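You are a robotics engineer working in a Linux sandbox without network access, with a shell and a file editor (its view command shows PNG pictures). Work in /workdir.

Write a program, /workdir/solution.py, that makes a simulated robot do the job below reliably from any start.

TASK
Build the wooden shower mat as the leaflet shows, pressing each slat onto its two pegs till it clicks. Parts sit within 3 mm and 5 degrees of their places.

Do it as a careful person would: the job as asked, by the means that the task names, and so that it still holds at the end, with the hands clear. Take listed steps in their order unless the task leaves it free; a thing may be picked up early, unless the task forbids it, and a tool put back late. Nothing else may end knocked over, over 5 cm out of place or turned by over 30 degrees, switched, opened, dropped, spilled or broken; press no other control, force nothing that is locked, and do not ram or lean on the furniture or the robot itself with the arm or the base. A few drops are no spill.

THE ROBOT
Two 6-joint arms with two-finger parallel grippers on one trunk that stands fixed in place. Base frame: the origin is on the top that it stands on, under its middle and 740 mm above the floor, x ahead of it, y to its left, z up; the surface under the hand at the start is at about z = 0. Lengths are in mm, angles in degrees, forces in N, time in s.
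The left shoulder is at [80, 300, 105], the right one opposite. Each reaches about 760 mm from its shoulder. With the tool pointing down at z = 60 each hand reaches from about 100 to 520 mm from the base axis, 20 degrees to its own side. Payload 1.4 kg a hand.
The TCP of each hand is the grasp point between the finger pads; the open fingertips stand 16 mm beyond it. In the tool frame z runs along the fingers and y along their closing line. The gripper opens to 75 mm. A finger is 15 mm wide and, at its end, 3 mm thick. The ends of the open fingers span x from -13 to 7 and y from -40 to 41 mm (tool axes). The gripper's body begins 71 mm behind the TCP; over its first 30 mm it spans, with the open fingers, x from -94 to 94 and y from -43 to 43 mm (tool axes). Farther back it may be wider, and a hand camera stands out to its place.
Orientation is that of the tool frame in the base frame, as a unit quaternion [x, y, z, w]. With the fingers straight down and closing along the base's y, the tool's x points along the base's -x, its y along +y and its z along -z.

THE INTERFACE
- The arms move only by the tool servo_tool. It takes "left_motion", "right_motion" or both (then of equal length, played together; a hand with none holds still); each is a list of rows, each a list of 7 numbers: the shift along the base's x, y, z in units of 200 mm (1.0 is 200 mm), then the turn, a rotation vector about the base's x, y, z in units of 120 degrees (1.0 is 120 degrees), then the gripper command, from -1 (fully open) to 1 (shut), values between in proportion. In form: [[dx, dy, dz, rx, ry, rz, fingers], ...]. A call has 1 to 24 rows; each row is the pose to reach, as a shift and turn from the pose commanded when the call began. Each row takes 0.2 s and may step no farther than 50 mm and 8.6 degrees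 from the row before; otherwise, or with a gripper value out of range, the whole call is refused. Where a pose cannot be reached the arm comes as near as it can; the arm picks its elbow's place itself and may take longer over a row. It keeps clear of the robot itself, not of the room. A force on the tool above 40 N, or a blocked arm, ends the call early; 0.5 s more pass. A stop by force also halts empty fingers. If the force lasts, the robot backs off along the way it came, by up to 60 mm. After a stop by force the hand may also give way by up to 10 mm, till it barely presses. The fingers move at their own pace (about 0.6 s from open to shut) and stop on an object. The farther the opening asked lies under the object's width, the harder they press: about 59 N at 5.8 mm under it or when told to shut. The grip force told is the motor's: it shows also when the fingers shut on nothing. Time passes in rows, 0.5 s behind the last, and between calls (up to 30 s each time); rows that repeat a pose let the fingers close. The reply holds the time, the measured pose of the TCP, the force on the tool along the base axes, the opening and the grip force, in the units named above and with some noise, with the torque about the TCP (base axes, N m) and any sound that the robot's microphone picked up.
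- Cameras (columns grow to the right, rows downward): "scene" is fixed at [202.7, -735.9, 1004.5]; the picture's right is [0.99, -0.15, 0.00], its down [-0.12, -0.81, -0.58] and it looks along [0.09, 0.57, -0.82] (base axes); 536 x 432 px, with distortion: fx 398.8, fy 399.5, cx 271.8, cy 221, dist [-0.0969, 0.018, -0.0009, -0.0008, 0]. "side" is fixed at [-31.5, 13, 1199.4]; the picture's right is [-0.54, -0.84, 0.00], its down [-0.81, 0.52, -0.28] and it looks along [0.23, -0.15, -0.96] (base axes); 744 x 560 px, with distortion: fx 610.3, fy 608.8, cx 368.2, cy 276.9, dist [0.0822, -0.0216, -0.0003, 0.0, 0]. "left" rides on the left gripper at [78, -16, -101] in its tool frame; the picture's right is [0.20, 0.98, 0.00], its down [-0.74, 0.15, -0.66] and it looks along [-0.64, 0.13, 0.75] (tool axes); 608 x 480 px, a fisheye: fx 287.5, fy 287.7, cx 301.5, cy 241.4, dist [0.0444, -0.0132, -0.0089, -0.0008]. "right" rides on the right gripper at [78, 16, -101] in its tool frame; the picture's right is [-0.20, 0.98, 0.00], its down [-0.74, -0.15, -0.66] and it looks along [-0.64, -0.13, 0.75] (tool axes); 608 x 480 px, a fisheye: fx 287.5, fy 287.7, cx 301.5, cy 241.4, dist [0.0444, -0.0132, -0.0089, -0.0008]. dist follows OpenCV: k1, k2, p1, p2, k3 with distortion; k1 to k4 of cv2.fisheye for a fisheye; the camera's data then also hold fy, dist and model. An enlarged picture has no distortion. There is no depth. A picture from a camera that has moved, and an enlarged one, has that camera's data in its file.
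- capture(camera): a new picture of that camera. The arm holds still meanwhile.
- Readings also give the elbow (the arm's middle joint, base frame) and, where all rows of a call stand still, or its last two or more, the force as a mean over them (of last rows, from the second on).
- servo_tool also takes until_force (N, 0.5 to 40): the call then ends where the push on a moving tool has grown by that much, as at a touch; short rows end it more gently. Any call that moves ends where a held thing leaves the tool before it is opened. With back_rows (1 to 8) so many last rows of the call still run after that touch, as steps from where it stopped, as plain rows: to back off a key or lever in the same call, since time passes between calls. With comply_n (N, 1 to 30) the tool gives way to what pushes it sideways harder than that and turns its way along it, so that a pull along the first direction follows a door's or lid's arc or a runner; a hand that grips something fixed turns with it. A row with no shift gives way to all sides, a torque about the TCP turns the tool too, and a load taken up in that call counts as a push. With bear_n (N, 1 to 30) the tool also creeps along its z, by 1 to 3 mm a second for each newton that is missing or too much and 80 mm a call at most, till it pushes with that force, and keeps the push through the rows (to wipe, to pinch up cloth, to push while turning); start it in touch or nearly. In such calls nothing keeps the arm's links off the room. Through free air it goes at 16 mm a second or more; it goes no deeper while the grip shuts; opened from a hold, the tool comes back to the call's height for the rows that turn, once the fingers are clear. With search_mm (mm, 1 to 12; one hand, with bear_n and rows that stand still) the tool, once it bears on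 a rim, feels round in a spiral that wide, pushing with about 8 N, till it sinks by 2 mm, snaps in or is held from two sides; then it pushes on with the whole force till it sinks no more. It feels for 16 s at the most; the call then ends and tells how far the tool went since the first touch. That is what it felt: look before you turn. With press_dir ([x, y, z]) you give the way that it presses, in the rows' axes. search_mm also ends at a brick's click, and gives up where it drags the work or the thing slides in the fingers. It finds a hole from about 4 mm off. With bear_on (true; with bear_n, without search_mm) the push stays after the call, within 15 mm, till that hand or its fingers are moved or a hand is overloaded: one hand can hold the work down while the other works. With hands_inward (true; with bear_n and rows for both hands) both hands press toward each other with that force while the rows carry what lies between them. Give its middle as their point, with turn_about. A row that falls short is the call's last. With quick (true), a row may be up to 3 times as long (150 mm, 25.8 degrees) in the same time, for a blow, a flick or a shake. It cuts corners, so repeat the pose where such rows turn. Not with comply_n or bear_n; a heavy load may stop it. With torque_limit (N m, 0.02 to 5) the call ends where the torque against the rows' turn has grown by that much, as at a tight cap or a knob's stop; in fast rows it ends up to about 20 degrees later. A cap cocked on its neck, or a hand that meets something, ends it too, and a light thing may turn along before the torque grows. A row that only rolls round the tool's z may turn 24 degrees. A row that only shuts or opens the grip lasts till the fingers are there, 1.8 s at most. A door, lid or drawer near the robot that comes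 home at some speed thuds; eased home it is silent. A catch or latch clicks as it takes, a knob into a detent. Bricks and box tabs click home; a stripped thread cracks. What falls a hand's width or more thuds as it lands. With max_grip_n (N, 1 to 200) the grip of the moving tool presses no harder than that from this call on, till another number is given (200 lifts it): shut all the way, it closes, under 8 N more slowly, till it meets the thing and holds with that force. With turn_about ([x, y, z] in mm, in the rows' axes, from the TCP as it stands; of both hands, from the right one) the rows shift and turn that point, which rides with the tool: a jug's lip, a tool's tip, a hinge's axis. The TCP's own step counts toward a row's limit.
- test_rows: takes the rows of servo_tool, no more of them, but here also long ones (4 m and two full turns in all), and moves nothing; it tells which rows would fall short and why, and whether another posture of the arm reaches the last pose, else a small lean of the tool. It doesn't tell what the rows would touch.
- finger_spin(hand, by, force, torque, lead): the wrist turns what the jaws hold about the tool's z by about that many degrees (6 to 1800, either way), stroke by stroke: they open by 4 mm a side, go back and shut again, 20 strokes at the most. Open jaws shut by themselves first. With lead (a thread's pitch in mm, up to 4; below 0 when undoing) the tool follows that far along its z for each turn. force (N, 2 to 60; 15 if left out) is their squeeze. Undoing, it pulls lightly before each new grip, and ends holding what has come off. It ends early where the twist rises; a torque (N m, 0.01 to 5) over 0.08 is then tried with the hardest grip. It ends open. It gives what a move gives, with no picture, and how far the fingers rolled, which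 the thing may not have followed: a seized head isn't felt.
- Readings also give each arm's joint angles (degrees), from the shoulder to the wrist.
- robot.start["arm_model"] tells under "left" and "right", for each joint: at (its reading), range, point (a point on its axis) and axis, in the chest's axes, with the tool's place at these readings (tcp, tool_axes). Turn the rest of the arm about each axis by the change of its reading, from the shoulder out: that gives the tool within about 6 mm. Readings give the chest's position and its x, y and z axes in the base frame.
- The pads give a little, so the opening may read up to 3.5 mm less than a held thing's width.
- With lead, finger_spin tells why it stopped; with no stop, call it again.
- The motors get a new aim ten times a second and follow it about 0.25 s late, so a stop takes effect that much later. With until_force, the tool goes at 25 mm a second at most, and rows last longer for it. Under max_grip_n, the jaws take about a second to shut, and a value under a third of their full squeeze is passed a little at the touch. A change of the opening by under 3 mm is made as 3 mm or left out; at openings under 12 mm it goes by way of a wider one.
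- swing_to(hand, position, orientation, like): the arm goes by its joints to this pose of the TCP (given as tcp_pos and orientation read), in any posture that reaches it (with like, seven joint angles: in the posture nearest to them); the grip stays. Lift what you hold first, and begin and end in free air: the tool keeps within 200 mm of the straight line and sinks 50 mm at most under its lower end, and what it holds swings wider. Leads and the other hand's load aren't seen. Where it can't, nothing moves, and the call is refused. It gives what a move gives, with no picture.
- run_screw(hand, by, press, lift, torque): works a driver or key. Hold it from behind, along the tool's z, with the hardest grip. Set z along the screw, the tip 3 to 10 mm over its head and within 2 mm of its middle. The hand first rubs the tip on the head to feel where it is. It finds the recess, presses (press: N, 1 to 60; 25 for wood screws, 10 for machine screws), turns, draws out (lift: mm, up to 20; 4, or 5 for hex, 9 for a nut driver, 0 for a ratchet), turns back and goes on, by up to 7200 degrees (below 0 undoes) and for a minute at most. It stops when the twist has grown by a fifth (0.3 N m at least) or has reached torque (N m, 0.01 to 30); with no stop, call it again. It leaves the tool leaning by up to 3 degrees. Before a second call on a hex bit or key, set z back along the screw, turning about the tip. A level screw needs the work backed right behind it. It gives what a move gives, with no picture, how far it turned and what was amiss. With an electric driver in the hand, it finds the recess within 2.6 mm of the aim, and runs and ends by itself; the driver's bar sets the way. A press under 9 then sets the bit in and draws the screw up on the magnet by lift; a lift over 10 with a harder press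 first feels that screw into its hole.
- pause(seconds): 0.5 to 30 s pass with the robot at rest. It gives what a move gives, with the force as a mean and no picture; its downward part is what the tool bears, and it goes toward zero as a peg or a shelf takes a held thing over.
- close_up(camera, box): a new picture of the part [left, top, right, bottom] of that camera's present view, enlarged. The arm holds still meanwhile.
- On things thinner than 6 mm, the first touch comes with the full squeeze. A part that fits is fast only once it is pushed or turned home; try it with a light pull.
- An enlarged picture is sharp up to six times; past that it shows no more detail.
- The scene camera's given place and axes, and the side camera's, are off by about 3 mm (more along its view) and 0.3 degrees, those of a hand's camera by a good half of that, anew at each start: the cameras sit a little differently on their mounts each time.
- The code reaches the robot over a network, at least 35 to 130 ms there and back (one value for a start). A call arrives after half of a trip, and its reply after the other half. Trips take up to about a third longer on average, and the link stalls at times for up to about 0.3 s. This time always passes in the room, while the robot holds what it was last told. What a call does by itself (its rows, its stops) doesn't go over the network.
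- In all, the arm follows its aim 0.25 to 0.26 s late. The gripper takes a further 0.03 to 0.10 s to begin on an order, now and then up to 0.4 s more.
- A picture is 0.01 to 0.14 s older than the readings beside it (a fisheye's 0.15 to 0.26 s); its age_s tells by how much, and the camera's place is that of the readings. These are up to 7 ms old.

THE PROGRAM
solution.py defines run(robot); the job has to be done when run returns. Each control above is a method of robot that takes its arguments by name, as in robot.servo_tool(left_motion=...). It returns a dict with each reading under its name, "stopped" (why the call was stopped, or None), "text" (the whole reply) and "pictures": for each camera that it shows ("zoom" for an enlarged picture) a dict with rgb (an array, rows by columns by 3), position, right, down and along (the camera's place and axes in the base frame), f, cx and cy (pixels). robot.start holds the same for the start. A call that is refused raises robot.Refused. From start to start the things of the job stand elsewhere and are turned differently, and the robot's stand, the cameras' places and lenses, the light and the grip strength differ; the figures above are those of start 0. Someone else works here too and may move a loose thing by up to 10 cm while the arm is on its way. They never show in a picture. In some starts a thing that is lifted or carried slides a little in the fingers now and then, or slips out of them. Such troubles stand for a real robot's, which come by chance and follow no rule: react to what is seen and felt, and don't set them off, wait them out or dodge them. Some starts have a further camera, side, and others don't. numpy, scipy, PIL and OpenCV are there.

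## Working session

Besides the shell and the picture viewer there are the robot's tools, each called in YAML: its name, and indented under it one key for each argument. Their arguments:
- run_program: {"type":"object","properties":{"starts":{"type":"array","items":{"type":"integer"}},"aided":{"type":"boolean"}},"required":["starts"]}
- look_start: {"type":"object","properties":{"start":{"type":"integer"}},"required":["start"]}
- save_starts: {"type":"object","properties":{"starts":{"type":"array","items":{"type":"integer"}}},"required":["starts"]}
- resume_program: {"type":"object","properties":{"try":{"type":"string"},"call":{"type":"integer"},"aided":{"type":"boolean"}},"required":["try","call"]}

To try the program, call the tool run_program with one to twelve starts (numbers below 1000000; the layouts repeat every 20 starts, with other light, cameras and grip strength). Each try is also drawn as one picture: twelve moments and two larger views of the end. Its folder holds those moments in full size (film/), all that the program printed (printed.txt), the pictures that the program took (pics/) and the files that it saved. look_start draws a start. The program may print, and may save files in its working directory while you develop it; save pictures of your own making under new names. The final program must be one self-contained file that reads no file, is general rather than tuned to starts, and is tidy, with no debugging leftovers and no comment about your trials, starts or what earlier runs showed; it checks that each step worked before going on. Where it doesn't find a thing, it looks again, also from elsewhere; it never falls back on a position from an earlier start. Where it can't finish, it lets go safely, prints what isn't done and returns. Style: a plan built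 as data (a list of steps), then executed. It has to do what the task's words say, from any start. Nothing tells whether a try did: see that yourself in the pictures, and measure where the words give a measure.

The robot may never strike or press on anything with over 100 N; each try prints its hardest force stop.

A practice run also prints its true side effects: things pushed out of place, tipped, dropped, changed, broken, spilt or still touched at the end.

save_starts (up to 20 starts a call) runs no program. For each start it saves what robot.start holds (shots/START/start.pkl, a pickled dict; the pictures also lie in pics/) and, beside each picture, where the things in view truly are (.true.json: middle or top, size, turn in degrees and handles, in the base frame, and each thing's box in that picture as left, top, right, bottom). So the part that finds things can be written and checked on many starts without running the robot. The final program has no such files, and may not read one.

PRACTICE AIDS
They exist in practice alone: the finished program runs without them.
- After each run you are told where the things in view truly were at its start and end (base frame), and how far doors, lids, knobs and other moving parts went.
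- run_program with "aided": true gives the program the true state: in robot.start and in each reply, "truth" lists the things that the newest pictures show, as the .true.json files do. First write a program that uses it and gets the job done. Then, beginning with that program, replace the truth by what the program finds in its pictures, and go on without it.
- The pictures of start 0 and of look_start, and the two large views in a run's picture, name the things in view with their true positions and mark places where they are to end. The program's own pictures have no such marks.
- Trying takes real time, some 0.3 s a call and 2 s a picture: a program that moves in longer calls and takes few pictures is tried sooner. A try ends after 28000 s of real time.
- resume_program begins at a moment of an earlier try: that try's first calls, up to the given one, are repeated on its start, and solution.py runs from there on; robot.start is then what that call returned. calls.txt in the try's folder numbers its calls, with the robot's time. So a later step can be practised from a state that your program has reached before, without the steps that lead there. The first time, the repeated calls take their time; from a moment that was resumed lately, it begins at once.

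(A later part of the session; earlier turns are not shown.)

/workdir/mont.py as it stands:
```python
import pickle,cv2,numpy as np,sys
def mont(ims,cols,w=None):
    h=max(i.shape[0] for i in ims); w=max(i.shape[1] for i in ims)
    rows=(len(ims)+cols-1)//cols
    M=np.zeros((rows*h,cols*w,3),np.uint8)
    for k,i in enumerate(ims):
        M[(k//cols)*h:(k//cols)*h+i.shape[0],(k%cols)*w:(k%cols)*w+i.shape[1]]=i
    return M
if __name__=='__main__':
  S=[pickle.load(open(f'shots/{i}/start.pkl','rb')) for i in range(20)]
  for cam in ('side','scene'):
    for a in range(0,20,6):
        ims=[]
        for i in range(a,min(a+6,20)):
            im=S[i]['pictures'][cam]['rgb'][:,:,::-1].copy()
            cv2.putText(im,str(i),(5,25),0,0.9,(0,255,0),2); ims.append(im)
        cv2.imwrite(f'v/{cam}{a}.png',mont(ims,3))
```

View /workdir/v/a.png

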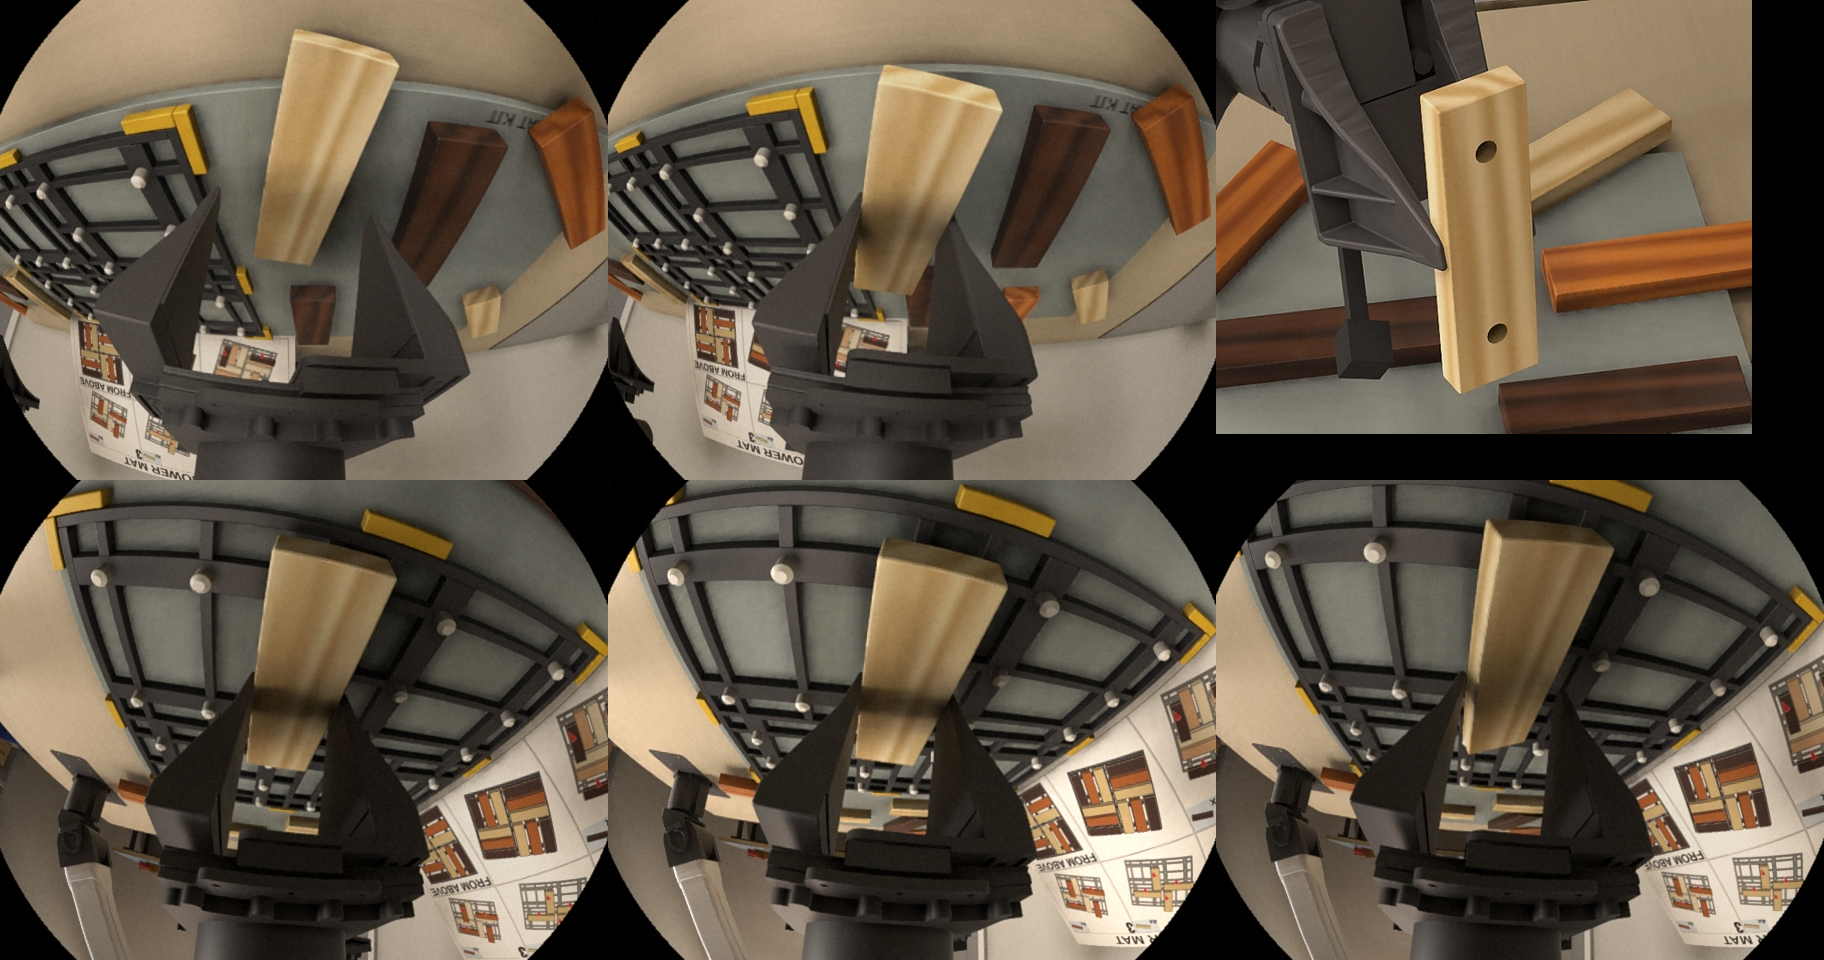

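```bash
cd /workdir; ls; wc -l src/*
```

```text
dev.py
geo.py
kin.py
mont.py
pics
runs
shots
solution.py
src
start0
summ.py
t1.py
t2.py
t3.py
t4.py
t5.py
v
  109 src/a_geom.py
  400 src/b_vision.py
   96 src/c_arm.py
   30 src/exp1.py
   46 src/exp2.py
   10 src/exp_common.py
  691 total
```

```bash
cd /workdir; cat src/a_geom.py src/c_arm.py src/exp_common.py src/exp2.py
```

```text
import itertools

import cv2
import numpy as np
from scipy.spatial.transform import Rotation


# ---------------------------------------------------------------- poses (4 x 4, mm)

def pose(position=(0, 0, 0), rotation=None):
    result = np.eye(4)
    result[:3, 3] = position
    if rotation is not None:
        result[:3, :3] = rotation
    return result


def turn(vector):
    """The rotation matrix of a rotation vector in degrees."""
    return cv2.Rodrigues(np.radians(np.asarray(vector, float)))[0]


def turn_vector(rotation):
    return np.degrees(Rotation.from_matrix(rotation).as_rotvec())


def flat_pose(x, y, z, yaw=0.0):
    return pose((x, y, z), turn((0, 0, yaw)))


def inverse(frame):
    return pose(-frame[:3, :3].T @ frame[:3, 3], frame[:3, :3].T)


def apply(frame, points):
    return np.asarray(points) @ frame[:3, :3].T + frame[:3, 3]


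def difference(start, end):
    """Shift and turn (base axes) that lead from one pose to another."""
    return np.r_[end[:3, 3] - start[:3, 3], turn_vector(end[:3, :3] @ start[:3, :3].T)]


def displaced(frame, step):
    return pose(frame[:3, 3] + step[:3], turn(step[3:]) @ frame[:3, :3])


def raised(frame, height):
    return pose((0, 0, height)) @ frame


def yaw_of(frame):
    return np.degrees(np.arctan2(frame[1, 0], frame[0, 0]))


def tilt_of(frame):
    return np.degrees(np.arccos(np.clip(frame[2, 2], -1, 1)))


def norm(vector):
    return float(np.linalg.norm(vector))


# ---------------------------------------------------------------- kinematics

class Chain:
    """The six joints of one arm, from the model that the robot tells."""

    def __init__(self, start, hand):
        model = start["arm_model"][hand]
        chest = pose(start["chest position"], np.array(start["chest axes"]).T)
        self.used = [j for j, (low, high) in enumerate(model["range"]) if high > low]
        self.rest = np.array(model["at"])[self.used]
        self.limits = np.array(model["range"])[self.used]
        self.points = apply(chest, np.array(model["point"])[self.used])
        axes = np.array(model["axis"])[self.used] @ chest[:3, :3].T
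        self.axes = axes / np.linalg.norm(axes, axis=1, keepdims=True)
        tool_axes = Rotation.from_matrix(np.array(model["tool_axes"]).T).as_matrix()
        self.tool = chest @ pose(model["tcp"], tool_axes)

    def forward(self, angles):
        """The tool's pose, and its shift (mm) and turn (degrees) per degree of each joint."""
        frame, points, axes = np.eye(4), [], []
        for point, axis, change in zip(self.points, self.axes, angles - self.rest):
            points.append(apply(frame, point))
            axes.append(frame[:3, :3] @ axis)
            rotation = turn(axis * change)
            frame = frame @ pose(point - rotation @ point, rotation)
        frame = frame @ self.tool
        shifts = np.radians(np.cross(axes, frame[:3, 3] - np.array(points)))
        return frame, np.vstack([shifts.T, np.array(axes).T])

    def solve(self, target, seed=None, margin=0.0):
        """Joint angles for a tool pose, and by how much they miss it."""
        angles = np.array(self.rest if seed is None else seed, float)
        low, high = self.limits[:, 0] + margin, self.limits[:, 1] - margin
        weight = np.array([1, 1, 1, 3, 3, 3])
        for _ in range(40):
            frame, jacobian = self.forward(angles)
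            error = difference(frame, target) * weight
            if norm(error) < 0.01:
                break
            jacobian = jacobian * weight[:, None]
            step = np.linalg.solve(jacobian.T @ jacobian + 0.02 * np.eye(6), jacobian.T @ error)
            before = angles
            angles = np.clip(angles + step * min(1, 25 / np.abs(step).max()), low, high)
            if norm(angles - before) < 0.002:
                break
        return angles, norm(error)


# ---------------------------------------------------------------- an arm

PLAY = np.array([0.45, 1.35, 1.0, 0.9, 0.9, 0.85])    # degrees by which friction lets each joint trail its command
OPEN = 75.0


class Arm:
    """One arm: what it was told, what it reads, and how far its readings are known to be off."""

    def __init__(self, robot, hand):
        self.robot, self.hand = robot, hand
        self.chain = Chain(robot.start, hand)
        self.read(robot.start)
        self.command, self.opening = self.tool, OPEN
        self.lessons = []

    def read(self, reply):
        self.reply = reply
        self.tool = pose(reply[self.hand + "_tcp_pos"],
                         Rotation.from_quat(reply[self.hand + "_orientation"]).as_matrix())
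        self.gap = reply[self.hand + "_finger_gap"]
        self.angles = self.chain.solve(self.tool, np.array(reply[self.hand + "_joint angles"])[self.chain.used])[0]

    def send(self, poses, **options):
        """Play these poses as rows; False if the call ended early."""
        for first in range(0, len(poses), 24):
            part = poses[first:first + 24]
            rows = [(difference(self.command, one) / (200, 200, 200, 120, 120, 120)).tolist()
                    + [1 - 2 * self.opening / OPEN] for one in part]
            self.read(self.robot.servo_tool(**{self.hand + "_motion": rows}, **options))
            if self.reply["stopped"] or "out of reach" in self.reply["text"]:
                self.command = self.tool
                return False
            self.command = part[-1]
        return True

    def commanded_angles(self):
        return self.chain.solve(self.command, self.angles)[0]

    def drive(self, waypoints, pace=35.0, **options):
        """Command the joints through these angles, with at most pace mm a row."""
        poses, start = [], self.commanded_angles()
        for end in waypoints:
            end = np.clip(end, self.chain.limits[:, 0] + 0.3, self.chain.limits[:, 1] - 0.3)
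            dense = [self.chain.forward(start + (end - start) * share)[0] for share in np.linspace(0, 1, 9)]
            steps = np.array([difference(a, b) for a, b in zip(dense, dense[1:])]) * 8
            count = int(max(np.linalg.norm(steps[:, :3], axis=1).max() / pace,
                            np.linalg.norm(steps[:, 3:], axis=1).max() / 6.5)) + 1
            poses += [self.chain.forward(start + (end - start) * (i + 1) / count)[0] for i in range(count)]
            start = end
        return self.send(poses, **options)

    def grip(self, opening):
        self.opening = opening
        self.send([self.command] * 4)

    def learn(self, true_tool):
        """Note how far the joints truly are from their readings in this posture."""
        self.lessons.append((self.angles, self.chain.solve(true_tool, self.angles, -20)[0] - self.angles))

    def error(self, angles):
        if not self.lessons:
            return np.zeros(6)
        places, errors = (np.array(column) for column in zip(*self.lessons))
        weights = 1 / (0.3 + np.linalg.norm((places - angles) / (40, 12, 20, 20, 20, 60), axis=1)) ** 3
        weights *= 0.9 ** np.minimum(np.arange(len(weights))[::-1], 15)
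        return weights @ errors / weights.sum()

    def true_tool(self):
        return self.chain.forward(self.angles + self.error(self.angles))[0]

    def angles_for(self, target, margin=0.0):
        """The readings at which the tool truly is at the target, and by how much the arm would miss it."""
        angles = self.chain.solve(target, margin=-8)[0]
        for _ in range(2):
            error = self.error(angles)
            angles = self.chain.solve(target, angles, -8)[0] - error
        angles = np.clip(angles, self.chain.limits[:, 0] + margin, self.chain.limits[:, 1] - margin)
        return angles, norm(difference(self.chain.forward(angles + error)[0], target) * (1, 1, 1, 3, 3, 3))

    def nudge(self, goal, least=0.08):
        """Command each joint that is off its goal so far past it that friction stops it there."""
        change = goal - self.angles
        moving = np.abs(change) > least
        self.drive([np.where(moving, goal + PLAY * np.sign(change), self.angles)], pace=12)

    def view(self, zoom=None):
        if zoom is None:
            picture = self.robot.capture(camera=self.hand)["pictures"][self.hand]
        else:
            picture = self.robot.close_up(camera=self.hand, box=zoom)["pictures"]["zoom"]
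        view = View(picture, self.tool, self.gap)
        view.correct(self.true_tool())
        return view

import pickle
class Rec:
    def __init__(s,robot): s.robot=robot; s.log=[]; s.start=robot.start; s.Refused=robot.Refused
    def __getattr__(s,n):
        def f(**k):
            r=getattr(s.robot,n)(**k); s.log.append((n,k,r)); return r
        return f
def tool_down(yaw,pitch=0): return turn((0,0,yaw))@turn((0,-pitch,0))@np.diag([-1,1,-1.])
np.set_printoptions(precision=2,suppress=True,linewidth=170)
def grasp(a,p,d=10): return pose((a,0,8-d))@pose((0,0,0),turn((0,-p,0))@np.diag([-1,1,-1.]))@pose((0,0,-16))
def run(robot):
    T=robot.start['truth']; robot=Rec(robot)
    try: go(robot,T)
    finally: pickle.dump(robot.log,open('log.pkl','wb'))
def go(robot,T):
    A=Arm(robot,'left')
    g=[t for t in T if t['name']=='drainage grid'][0]; G=flat_pose(*g['centre'][:2],0)
    model=grid_model()+stop_model()+board_model()+peg_model()
    def locate(v,others=[]):
        for k,g in enumerate([G]*bool(A.lessons)+grid_shifts(v,model,G,others,30,3)):
            f=Fit([v],model,g,[10,10,10,4,4,4],others,reaches=(16,10,6,3),pivot=v.tool[:3,3])
            if f.share>0.7: break
        print('  locate',k,f.count,round(f.share,2),difference(v.tool,G@inverse(f.pose)@v.tool))
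        if f.share>0.6: v.correct(G@inverse(f.pose)@v.tool); A.learn(v.tool)
    def to(T,n=2):
        q,m=A.angles_for(T); A.drive([q])
        for i in range(n): A.nudge(q); print('   nudge',A.angles-q)
    to(G@pose((0,120,110),tool_down(-30,10)),0); locate(A.view())
    t=T[0]; S=flat_pose(*t['centre'],t['yaw']); gr=grasp(0,15)
    for h in (45,18):
        to(raised(S@gr,h),1); v=A.view()
        S=slat_marks(v,raised(S,4),30,30,1)[0]; S=raised(S,-4)
        if abs((yaw_of(S)-t['yaw']+180)%360-180)>90: S=S@flat_pose(0,0,0,180)
        f=Fit([v],slat_model('cream'),S,[8,8,4,2,2,6],moved(G,model)); S=f.pose
        print('slat',S[:3,3],turn_vector(S[:3,:3]),f.count,f.share,f.spread)
    A.grip(56)
    to(S@gr,2); v=A.view(); f=Fit([v],slat_model('cream'),S,[8,8,4,2,2,6],moved(G,model)); print('at grasp',difference(f.pose@gr,v.tool))
    A.grip(0); print(A.gap,A.reply['left_grasp_force'])
    H=inverse(gr)
    def held(v,H):
        f=Fit([v],slat_model('cream'),v.tool@H,[5,2,4,3,5,2],moved(G,model)); H=inverse(v.tool)@f.pose
        print('  held',difference(inverse(gr),H),f.count,round(f.share,2),f.spread); return H
    to(raised(S@gr,50),0); H=held(A.view(),H)
    to(pose((330,60,200),tool_down(-60,60)),0); to(pose((330,0,330),tool_down(-70,115)),0)
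    v=View(robot.start['pictures']['scene']); u=v.project(A.true_tool()[:3,3]); robot.close_up(camera='scene',box=[u[0]-45,u[1]-36,u[0]+45,u[1]+36])
    to(pose((330,60,200),tool_down(-60,60)),0)
    seat=G@seat_pose(1,26)@flat_pose(0,0,0,180)
    for h,n in ((45,0),(20,2),(15,2),(13,2),(13,2)):
        to(raised(seat@inverse(H),h),n); v=A.view(); locate(v,moved(v.tool@H,slat_model('cream'))); H=held(v,H)
        print('hover',h,difference(seat,v.tool@H))
    for force in (4,12,25):
        A.send([A.command]*10,bear_n=force,press_dir=[0,0,-1]); print(A.reply['text'].split('right_tcp')[0],A.reply['text'].split('chest axes')[1],A.reply['stopped'])
        v=A.view(); locate(v,moved(v.tool@H,slat_model('cream'))); H=held(v,H)
        print('pressed',force,difference(seat,v.tool@H))
    A.command=A.tool; A.grip(46); A.view(); to(raised(A.true_tool(),40),0); A.view()
```

```bash
cd /workdir; cat src/b_vision.py; cat dev.py summ.py
```

```text
# ---------------------------------------------------------------- the kit (mm, in the grid's frame)

SLAT = np.array([140.0, 40.0, 16.0])
BOARD_TOP, BAR_TOP, PEG_TOP, STOP_TOP = 12.0, 18.0, 28.0, 18.5
BOARD_HALF = (165.0, 430.0)
PEG_RADIUS, PEG_OFFSET = 4.4, 45.0
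COLOURS = {"cream": (190, 158, 110), "orange": (165, 93, 48), "brown": (72, 48, 38),
           "board": (125, 128, 118), "bar": (54, 54, 54), "peg": (205, 200, 190),
           "stop": (200, 158, 50), "table": (190, 172, 142)}
MATERIALS = list(COLOURS)


def box(frame, size, material):
    return frame, np.asarray(size, float) / 2, MATERIALS.index(material)


def block(x, y, length, width, low, high, material, yaw=0.0):
    return box(flat_pose(0, 0, 0, yaw) @ pose((x, y, (low + high) / 2)), (length, width, high - low), material)


def moved(frame, boxes):
    return [(frame @ own, half, material) for own, half, material in boxes]


def slat_model(colour):
    return [box(np.eye(4), SLAT, colour)]


def seat_pose(quarter, across):
    """Where a slat sits when it is home."""
    return flat_pose(0, 0, 0, 90 * quarter) @ pose((76, across, BAR_TOP + SLAT[2] / 2))


def grid_model():
    boxes = [block(0, 0, 304, 6, BOARD_TOP, BAR_TOP, "bar", yaw) for yaw in (0, 90)]
    for yaw in (0, 90, 180, 270):
        boxes.append(block(149, 0, 6, 304, BOARD_TOP, BAR_TOP, "bar", yaw))
        boxes += [block(x, 76, 16, 152, BOARD_TOP, BAR_TOP, "bar", yaw) for x in (31, 121)]
        boxes += [block(76, y, 152, 6, BOARD_TOP, BAR_TOP - 1, "bar", yaw) for y in (26, 76, 126)]
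    return boxes


def stop_model():
    return [block(157, y, 8, length, BOARD_TOP, STOP_TOP, "stop", yaw)
            for yaw in (0, 90, 180, 270) for y, length in ((0, 36), (142, 38), (-142, 38))]


def board_model():
    return [block(0, 0, 2 * BOARD_HALF[0], 2 * BOARD_HALF[1], 0, BOARD_TOP, "board"),
            block(0, 0, 3000, 3000, -20, 0, "table")]


PEGS = np.array([apply(seat_pose(quarter, across), (along, 0, 0))[:2]
                 for quarter in range(4) for across in (26, 76, 126) for along in (-PEG_OFFSET, PEG_OFFSET)])


def peg_model():
    return [block(x, y, 2 * PEG_RADIUS, 2 * PEG_RADIUS, BAR_TOP, PEG_TOP, "peg") for x, y in PEGS]


# ---------------------------------------------------------------- pictures

def features(rgb):
    """Brightness and two hues on a log scale, where light and colour cast only add a constant."""
    red, green, blue = np.moveaxis(np.log(np.asarray(rgb, np.float32) + 10), -1, 0)
    return np.stack([(red + green + blue) / 6, 1.5 * (red - green), green - blue], -1)


LOOKS = features(list(COLOURS.values()))
FINGER = np.array([(x, y, z) for z, xs, ys in ((18, (-6, 7), (-1.5, 5)), (-7, (-30, 8), (-1.5, 10)),
                                               (-62, (-62, 10), (-1.5, 31)))
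                   for x in xs for y in ys], float)


class View:
    """A picture with its camera's pose; for a hand's camera, with the parts that the hand hides."""

    def __init__(self, picture, tool=None, gap=None):
        self.rgb = picture["rgb"]
        self.image = features(cv2.GaussianBlur(self.rgb.astype(np.float32), (0, 0), 0.7))
        axes = np.array([picture["right"], picture["down"], picture["along"]]).T
        self.camera = pose(picture["position"], Rotation.from_matrix(axes).as_matrix())
        self.focal = np.array([picture["f"], picture.get("fy", picture["f"])])
        self.centre = np.array([picture["cx"], picture["cy"]])
        self.model, self.dist = picture.get("model"), picture.get("dist")
        self.tool = tool
        self.clear = np.full(self.rgb.shape[:2], 255, np.uint8)
        if self.model == "fisheye":
            cv2.circle(self.clear, tuple(int(c) for c in self.centre), 515, 0, 400)
        if tool is not None:
            self.hide_hand(gap)
        self.clear = cv2.erode(self.clear, np.ones((5, 5), np.uint8), borderValue=0)

    def correct(self, tool):
        """Carry the camera along to a better estimate of the tool's pose."""
        self.camera, self.tool = tool @ inverse(self.tool) @ self.camera, tool

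    def hide_hand(self, gap):
        shares = np.linspace(0, 1, 8)[:, None, None, None]
        for side in (-1, 1):
            corners = (FINGER + (0, gap / 2, 0)) * (1, side, 1)
            points = (corners[:, None] * shares + corners[None] * (1 - shares)).reshape(-1, 3)
            hull = cv2.convexHull(self.project(apply(self.tool, points)).round().astype(np.int32))
            cv2.fillConvexPoly(self.clear, hull, 0)
        rim = self.project(apply(self.tool, [(18, y, -70) for y in np.linspace(-70, 70, 15)]))
        below = rim[[-1, 0]] * (3, 1) + (-2 * self.centre[0], 4 * self.rgb.shape[0])
        cv2.fillPoly(self.clear, [np.vstack([rim, below]).round().astype(np.int32)], 0)

    def project(self, points):
        x, y, z = np.moveaxis(apply(inverse(self.camera), points), -1, 0)
        if self.model == "fisheye":
            radius = np.maximum(np.hypot(x, y), 1e-9)
            angle = np.minimum(np.arctan2(radius, z), 1.4)
            scale = angle * np.polyval(np.r_[self.dist[::-1], 1], angle ** 2) / radius
            x, y = x * scale, y * scale
        else:
            x, y = x / np.maximum(z, 1.0), y / np.maximum(z, 1.0)
            if self.model is not None:
                k1, k2, p1, p2, k3 = self.dist
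                r2 = np.minimum(x * x + y * y, 2.0)
                scale = 1 + r2 * (k1 + r2 * (k2 + r2 * k3))
                x, y = (x * scale + 2 * p1 * x * y + p2 * (r2 + 2 * x * x),
                        y * scale + p1 * (r2 + 2 * y * y) + 2 * p2 * x * y)
        return np.clip(np.stack([x, y], -1) * self.focal + self.centre, -1e4, 1e4)

    def sample(self, pixels):
        pixels = pixels.astype(np.float32)
        return cv2.remap(self.image, pixels[..., 0], pixels[..., 1], cv2.INTER_LINEAR,
                         borderMode=cv2.BORDER_REPLICATE)

    def shows(self, pixels):
        height, width = self.clear.shape
        columns, rows = np.moveaxis(pixels.round().astype(int), -1, 0)
        return self.clear[rows.clip(0, height - 1), columns.clip(0, width - 1)] > 0


def cast(eye, targets, boxes):
    """The first box on the way from the eye through each target (-1: none), and its depth (1: the target)."""
    rays = (targets - eye).astype(np.float32)
    depth, first = np.full(len(rays), np.inf, np.float32), np.full(len(rays), -1)
    for index, (frame, half, _) in enumerate(boxes):
        origin = ((eye - frame[:3, 3]) @ frame[:3, :3]).astype(np.float32)[:, None]
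        slope = 1 / (frame[:3, :3].T.astype(np.float32) @ rays.T + np.float32(1e-9))
        middle, reach = -origin * slope, np.abs(slope) * half.astype(np.float32)[:, None]
        enter, leave = (middle - reach).max(0), (middle + reach).min(0)
        hit = (enter < leave) & (enter > 0) & (enter < depth)
        depth[hit], first[hit] = enter[hit], index
    return first, depth


def outline(boxes, eye, spacing):
    """Points on the boxes' outlines as seen from the eye, with the edge's direction and the box's number."""
    points, directions, owners = [np.zeros((0, 3))], [np.zeros((0, 3))], [np.zeros(0, int)]
    for index, (frame, half, material) in enumerate(boxes):
        if MATERIALS[material] in ("peg", "table"):
            continue
        local_eye = apply(inverse(frame), eye)
        for axis, a, b in ((0, 1, 2), (1, 2, 0), (2, 0, 1)):
            count = max(2, int(2 * half[axis] / spacing))
            for sign_a, sign_b in itertools.product((-1, 1), repeat=2):
                if (sign_a * local_eye[a] > half[a]) == (sign_b * local_eye[b] > half[b]):
                    continue
                line = np.zeros((count, 3))
                line[:, axis] = ((np.arange(count) + 0.5) * 2 / count - 1) * half[axis]
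                line[:, a], line[:, b] = sign_a * half[a], sign_b * half[b]
                points.append(apply(frame, line))
                directions.append(np.tile(frame[:3, axis], (count, 1)))
                owners.append(np.full(count, index))
    return np.vstack(points), np.vstack(directions), np.concatenate(owners)


class Edges:
    """The visible edges of a body in one view, and where the picture has them."""

    def __init__(self, view, body, others, spacing, reach):
        self.view = view
        eye, boxes = view.camera[:3, 3], body + others
        points, directions, owners = outline(body, eye, spacing)
        keep = view.shows(view.project(points))
        points, directions, owners = points[keep], directions[keep], owners[keep]
        across = np.cross(directions, points - eye)
        across /= np.linalg.norm(across, axis=1, keepdims=True)
        pixels = view.project(points)
        tangents = view.project(points + 0.1 * directions) - pixels
        normals = tangents[:, ::-1] * (1, -1) / np.linalg.norm(tangents, axis=1, keepdims=True)
        scale = ((view.project(points + 0.1 * across) - pixels) * normals).sum(1) * 10
        across = across / scale[:, None]
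        materials = np.array([material for _, _, material in boxes] + [-1])
        hits = [cast(eye, points + across * offset, boxes) for offset in (-2.5, -0.3, 0.3, 2.5)]
        seen = [materials[first] for first, _ in hits]
        keep = (seen[0] == seen[1]) & (seen[2] == seen[3]) & (seen[1] != seen[2])
        keep &= np.minimum(hits[1][1], hits[2][1]) > 1 - 12 / np.linalg.norm(points - eye, axis=1)
        keep &= (hits[1][0] == owners) | (hits[2][0] == owners)
        for side in seen[1:3]:
            keep &= (side >= 0) & (side != MATERIALS.index("peg"))
        self.points, self.normals, self.pixels = points[keep], normals[keep], pixels[keep]
        self.directions, self.owners, self.scale = directions[keep], owners[keep], np.abs(scale[keep])
        self.sides = np.stack([seen[1][keep], seen[2][keep]], 1)
        self.found = self.search(LOOKS[self.sides[:, 1]] - LOOKS[self.sides[:, 0]], reach)

    def search(self, contrast, reach):
        """Up to three places along each normal (pixels; far off: none) with the expected change of colour."""
        if not len(self.points):
            return np.zeros((0, 3))
        offsets = np.arange(-reach - 2.5, reach + 2.6, 0.5)
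        line = self.pixels[:, None] + offsets[:, None] * self.normals[:, None]
        along = self.normals[:, None, ::-1] * (1, -1)
        profile = sum(self.view.sample(line + shift * along) for shift in (-1, 0, 1)) / 3
        size = np.linalg.norm(contrast, axis=1, keepdims=True)
        change = profile[:, 4:] - profile[:, :-4]
        score = (change * (contrast / size)[:, None]).sum(2)
        alike = score > 0.5 * np.linalg.norm(change, axis=2)
        score = np.where(self.view.shows(line[:, 2:-2]), score, 0)
        left, middle, right = score[:, :-2], score[:, 1:-1], score[:, 2:]
        peak = (middle > left) & (middle >= right) & alike[:, 1:-1] & (left != 0) & (right != 0)
        peak &= middle > np.maximum(0.15 * size, 0.025)
        strength = np.where(peak, middle, 0)
        strength[strength < 0.4 * strength.max(1, keepdims=True)] = 0
        place = offsets[3:-3] + 0.25 * (left - right) / np.minimum(left - 2 * middle + right, -1e-9)
        best = np.argsort(-strength, axis=1)[:, :3]
        return np.where(np.take_along_axis(strength, best, 1) > 0, np.take_along_axis(place, best, 1), 1e3)

    def residuals(self, change):
        """How far each edge point lies from the nearest place found, once the body has moved by change."""
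        shift = ((self.view.project(apply(change, self.points)) - self.pixels) * self.normals).sum(1)
        misses = self.found - shift[:, None]
        return np.take_along_axis(misses, np.abs(misses).argmin(1)[:, None], 1)[:, 0]

    def jacobian(self, pivot):
        gradient = np.stack([((self.view.project(self.points + 0.1 * axis) - self.pixels) * self.normals).sum(1)
                             for axis in np.eye(3)], 1) * 10
        return np.hstack([gradient, np.radians(np.cross(self.points - pivot, gradient))])


class Fit:
    """The pose of a body that best matches the edges in some views, starting from a guess.

    doubt: how far off the guess may be (mm and degrees, in the guess's own axes, about pivot).
    reaches: how far the edges are searched in each round (pixels).
    """

    def __init__(self, views, model, guess, doubt, others=(), reaches=(12, 6, 3), spacing=3.0, pivot=None):
        pivot = guess[:3, 3] if pivot is None else pivot
        axes = np.kron(np.eye(2), guess[:3, :3])
        prior = axes @ np.diag(4 / np.asarray(doubt, float) ** 2) @ axes.T
        self.pose, total = guess, np.zeros(6)
        for reach in reaches:
            fixed = others(self.pose) if callable(others) else list(others)
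            self.edges = [Edges(view, moved(self.pose, model), fixed, spacing, reach) for view in views]
            jacobian = np.vstack([edges.jacobian(pivot + total[:3]) for edges in self.edges])
            about, step = pose(pivot + total[:3]), np.zeros(6)
            for width in np.geomspace(reach * 1.2, max(reach / 3, 1.2), 8):
                change = displaced(about, step) @ inverse(about)
                misses = np.concatenate([edges.residuals(change) for edges in self.edges])
                weights = np.maximum(1 - (misses / width) ** 2, 0) ** 2 / max(width / 2, 1) ** 2
                self.information = (jacobian.T * weights) @ jacobian
                step = step + np.linalg.solve(self.information + prior,
                                              jacobian.T @ (weights * misses) - prior @ (total + step))
            change = displaced(about, step) @ inverse(about)
            self.pose, total = change @ self.pose, total + step
        self.misses = np.concatenate([edges.residuals(change) for edges in self.edges])
        self.count = int((np.abs(self.misses) < 1.5).sum())
        self.share = self.count / max(len(self.misses), 1)
        self.spread = np.sqrt(np.diag(axes.T @ np.linalg.inv(self.information + prior) @ axes)) * 2


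def plane_points(frame, half_x, half_y, step):
    """A raster of points in a frame's xy plane; rows go along x, columns along y."""
    xs, ys = (np.arange(-round(half / step), round(half / step) + 1) * step for half in (half_x, half_y))
    return apply(frame, np.stack(np.meshgrid(xs, ys, [0.0], indexing="ij"), -1)[:, :, 0])


def detail(image, valid, width):
    """The image less its local mean, so that soft shadows drop out."""
    weight = valid.astype(np.float32)[..., None]
    mean = cv2.GaussianBlur(image * weight, (0, 0), width)
    mean /= cv2.GaussianBlur(weight, (0, 0), width)[..., None] + 1e-3
    return cv2.GaussianBlur((image - mean) * weight, (0, 0), 0.8)


def peaks(score, count, spacing):
    """The indices of the highest local maxima of a map, best first."""
    top = score == cv2.dilate(score, np.ones((spacing, spacing), np.uint8))
    places = np.argwhere(top)
    return places[np.argsort(-score[top])[:count]]


def grid_shifts(view, model, guess, others, radius, count):
    """Likely poses of the grid near a guess, by matching its pattern in the plane of its bars."""
    step, eye = 2.0, view.camera[:3, 3]
    margin = int(radius / step)
    points = plane_points(raised(guess, BAR_TOP), 180, 180, step)
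    boxes = moved(guess, model)
    first, _ = cast(eye, points.reshape(-1, 3), boxes)
    expected = LOOKS[np.array([material for _, _, material in boxes])[first]].reshape(points.shape)
    expected = detail(expected, np.ones(points.shape[:2]), 8)
    wide = plane_points(raised(guess, BAR_TOP), 180 + margin * step, 180 + margin * step, step)
    pixels = view.project(wide)
    valid = view.shows(pixels) & (cast(eye, wide.reshape(-1, 3), others)[0] < 0).reshape(wide.shape[:2])
    rays = wide - eye
    steepness = (np.abs(rays[..., 2]) / np.linalg.norm(rays, axis=2)).astype(np.float32)
    seen = detail(view.sample(pixels), valid, 8) * steepness[..., None] ** 2
    score = cv2.matchTemplate(seen, expected, cv2.TM_CCORR)
    return [guess @ pose((*(place - margin) * step, 0)) for place in peaks(score, count, 5)]


def slat_marks(view, plane, half_x, half_y, count, hidden=()):
    """Places in a plane where a slat-sized patch is more wood-coloured than all that is round it."""
    step, marks = 2.5, []
    points = plane_points(plane, half_x + 85, half_y + 85, step)
    pixels = view.project(points)
    valid = view.shows(pixels)
    valid &= (cast(view.camera[:3, 3], points.reshape(-1, 3), hidden)[0] < 0).reshape(valid.shape)
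    wood = view.sample(pixels) @ np.float32([-0.3, 1.0, 1.3])
    layers = np.stack([wood * valid, valid], -1).astype(np.float32)
    middle = (np.array(wood.shape[::-1]) - 1) / 2
    for yaw in range(0, 180, 5):
        cos, sin = abs(np.cos(np.radians(yaw))), abs(np.sin(np.radians(yaw)))
        size = (np.array([[cos, sin], [sin, cos]]) @ wood.shape[::-1]).astype(int)
        warp = cv2.getRotationMatrix2D(tuple(middle), -yaw, 1)
        warp[:, 2] += (size - 1) / 2 - middle
        turned = cv2.warpAffine(layers, warp, tuple(size))

        def patch(length, width, along=0, across=0):
            sums = np.roll(cv2.blur(turned, (width, length)), (-along, -across), (0, 1))
            return sums[..., 0] / (sums[..., 1] + 1e-3), sums[..., 1]

        pairs = [((17, 9, along, 0), (17, 3, along, side * 11)) for along in (-18, 0, 18) for side in (-1, 1)]
        pairs += [((9, 9, end * 21, 0), (3, 11, end * 31, 0)) for end in (-1, 1)]
        score = 0
        for inner, outer in pairs:
            (inside, inside_seen), (outside, outside_seen) = patch(*inner), patch(*outer)
            contrast = (inside - outside) / (np.abs(inside - outside) + 0.2)
            score = score + np.where(np.minimum(inside_seen, outside_seen) > 0.4, contrast, 0.15) / len(pairs)
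        back = cv2.invertAffineTransform(warp)
        for row, column in peaks(score.astype(np.float32), 3 * count, 15):
            y, x = (back @ (column, row, 1) - middle) * step
            if abs(x) <= half_x and abs(y) <= half_y and score[row, column] > 0.3:
                marks.append((score[row, column], plane @ flat_pose(x, y, 0, yaw)))
    chosen = []
    for _, mark in sorted(marks, key=lambda mark: -mark[0]):
        if len(chosen) < count and not any(overlapping(mark, other) for other in chosen):
            chosen.append(mark)
    return chosen


def axis_distance(one, other):
    """The least distance between the long axes of two slats, seen from above."""
    line = np.linspace(-50, 50, 21)[:, None] * (1, 0, 0)
    return np.linalg.norm((apply(one, line)[:, None] - apply(other, line)[None])[..., :2], axis=2).min()


def overlapping(one, other):
    return axis_distance(one, other) < 28


def resting_poses(grid, mark):
    """The ways a slat can lie at a place: on the board, on the table, or tilted over an edge of the board."""
    local = inverse(grid) @ mark
    x, y, yaw = local[0, 3], local[1, 3], yaw_of(local)
    level = flat_pose(x, y, BOARD_TOP + SLAT[2] / 2, yaw)
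    beyond = np.abs((x, y)) - BOARD_HALF
    poses = [level] if beyond.max() < 10 else []
    for axis in (0, 1):
        outward = np.eye(3)[axis] * np.sign(local[axis, 3])
        extent = np.abs(outward @ level[:3, :3]) @ SLAT / 2
        if -12 < beyond[axis] < extent + 5:
            tilt = 0.0
            for _ in range(4):
                run = (beyond[axis] - SLAT[2] / 2 * np.sin(tilt)) / np.cos(tilt) + extent
                tilt = np.arcsin(min(BOARD_TOP / max(run, 1.0), 0.62))
            height = extent * np.sin(tilt) + SLAT[2] / 2 * np.cos(tilt)
            lean = turn(np.cross((0, 0, 1), outward) * np.degrees(tilt))
            poses.append(pose((x, y, height), lean @ level[:3, :3]))
    if beyond.max() > 15:
        poses.append(raised(level, -BOARD_TOP))
    return [grid @ one for one in poses]


def board_look(view, grid):
    """The board's colour in this picture, as a reference for the light."""
    pixels = view.project(plane_points(raised(grid, BOARD_TOP), 155, 420, 6))
    looks = view.sample(pixels)[view.shows(pixels)]
    if len(looks) < 100:
        return LOOKS[MATERIALS.index("board")]
    looks = looks[looks[:, 0] > np.percentile(looks[:, 0], 35)]
    return np.median(looks[looks[:, 1] <= np.percentile(looks[:, 1], 50)], axis=0)


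def slat_colour(view, frame, reference):
    """The colour of the slat that lies there, or None if it isn't one."""
    pixels = view.project(plane_points(frame @ pose((0, 0, SLAT[2] / 2)), 55, 12, 3))
    looks = view.sample(pixels)[view.shows(pixels)]
    if len(looks) < 30:
        return None
    look = np.median(looks, axis=0) - reference + LOOKS[MATERIALS.index("board")]
    distances = np.linalg.norm((LOOKS[:3] - look) * (0.7, 1, 1), axis=1)
    return MATERIALS[distances.argmin()] if distances.min() < 0.4 else None
import pickle,glob,sys,json,time
for f in sorted(glob.glob('/workdir/src/[a-z]_*.py')): exec(compile(open(f).read(),f,'exec'))
from mont import mont
np.set_printoptions(precision=2,suppress=True,linewidth=170)
def rd(r,hand): return pose(r[hand+'_tcp_pos'],Rotation.from_quat(r[hand+'_orientation']).as_matrix())
def draw(view,fit,k=0,z=2,gamma=0.7):
    im=(255*(view.rgb/255.)**gamma).astype(np.uint8)[:,:,::-1].copy()
    im[view.clear==0]=(im[view.clear==0]*0.7).astype(np.uint8)+np.uint8([50,0,0])
    im=cv2.resize(im,None,fx=z,fy=z,interpolation=cv2.INTER_CUBIC)
    for f in (fit if isinstance(fit,list) else [fit]):
        e=f.edges[k]; n0=sum(len(x.points) for x in f.edges[:k]); m=f.misses[n0:n0+len(e.points)]
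        for p,a in zip(e.pixels,m):
            c=(0,255,0) if abs(a)<0.7 else (0,255,255) if abs(a)<1.5 else (0,0,255)
            cv2.circle(im,(int(round((p[0]+.5)*z-.5)),int(round((p[1]+.5)*z-.5))),1,c,-1)
    return im
def handviews(log,hand):
    last=None
    for i,(n,k,r) in enumerate(log):
        if hand+'_tcp_pos' in r: last=r
        if n in('capture','close_up') and k['camera']==hand and last is not None:
            yield i,last,View(list(r['pictures'].values())[0],rd(last,hand),last[hand+'_finger_gap'])
import pickle,json,glob,numpy as np
def truth(i):
    d={}
    for f in glob.glob(f'shots/{i}/pics/*.true.json'):
        for t in json.load(open(f))['things']:
            d[(t['name'],tuple(t['centre']))]=t
    return list(d.values())
if __name__=='__main__':
  for i in range(20):
    s=pickle.load(open(f'shots/{i}/start.pkl','rb'))
    T=truth(i)
    print('==',i,s['left_tcp_pos'],s['right_tcp_pos'],s['chest position'],'n',len(T), {c:(p['rgb'].shape[:2],p['f'],list(p['position'])) for c,p in s['pictures'].items() if c in('scene','side')})
    print('   ',' | '.join(f"{t['name'][:6]} {t['centre'][0]:.0f},{t['centre'][1]:.0f},{t['centre'][2]:.0f} y{t['yaw']:.0f}"+(f" t{t['tilt']}" if t['tilt'] else '') for t in sorted(T,key=lambda t:t['name'])))
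```

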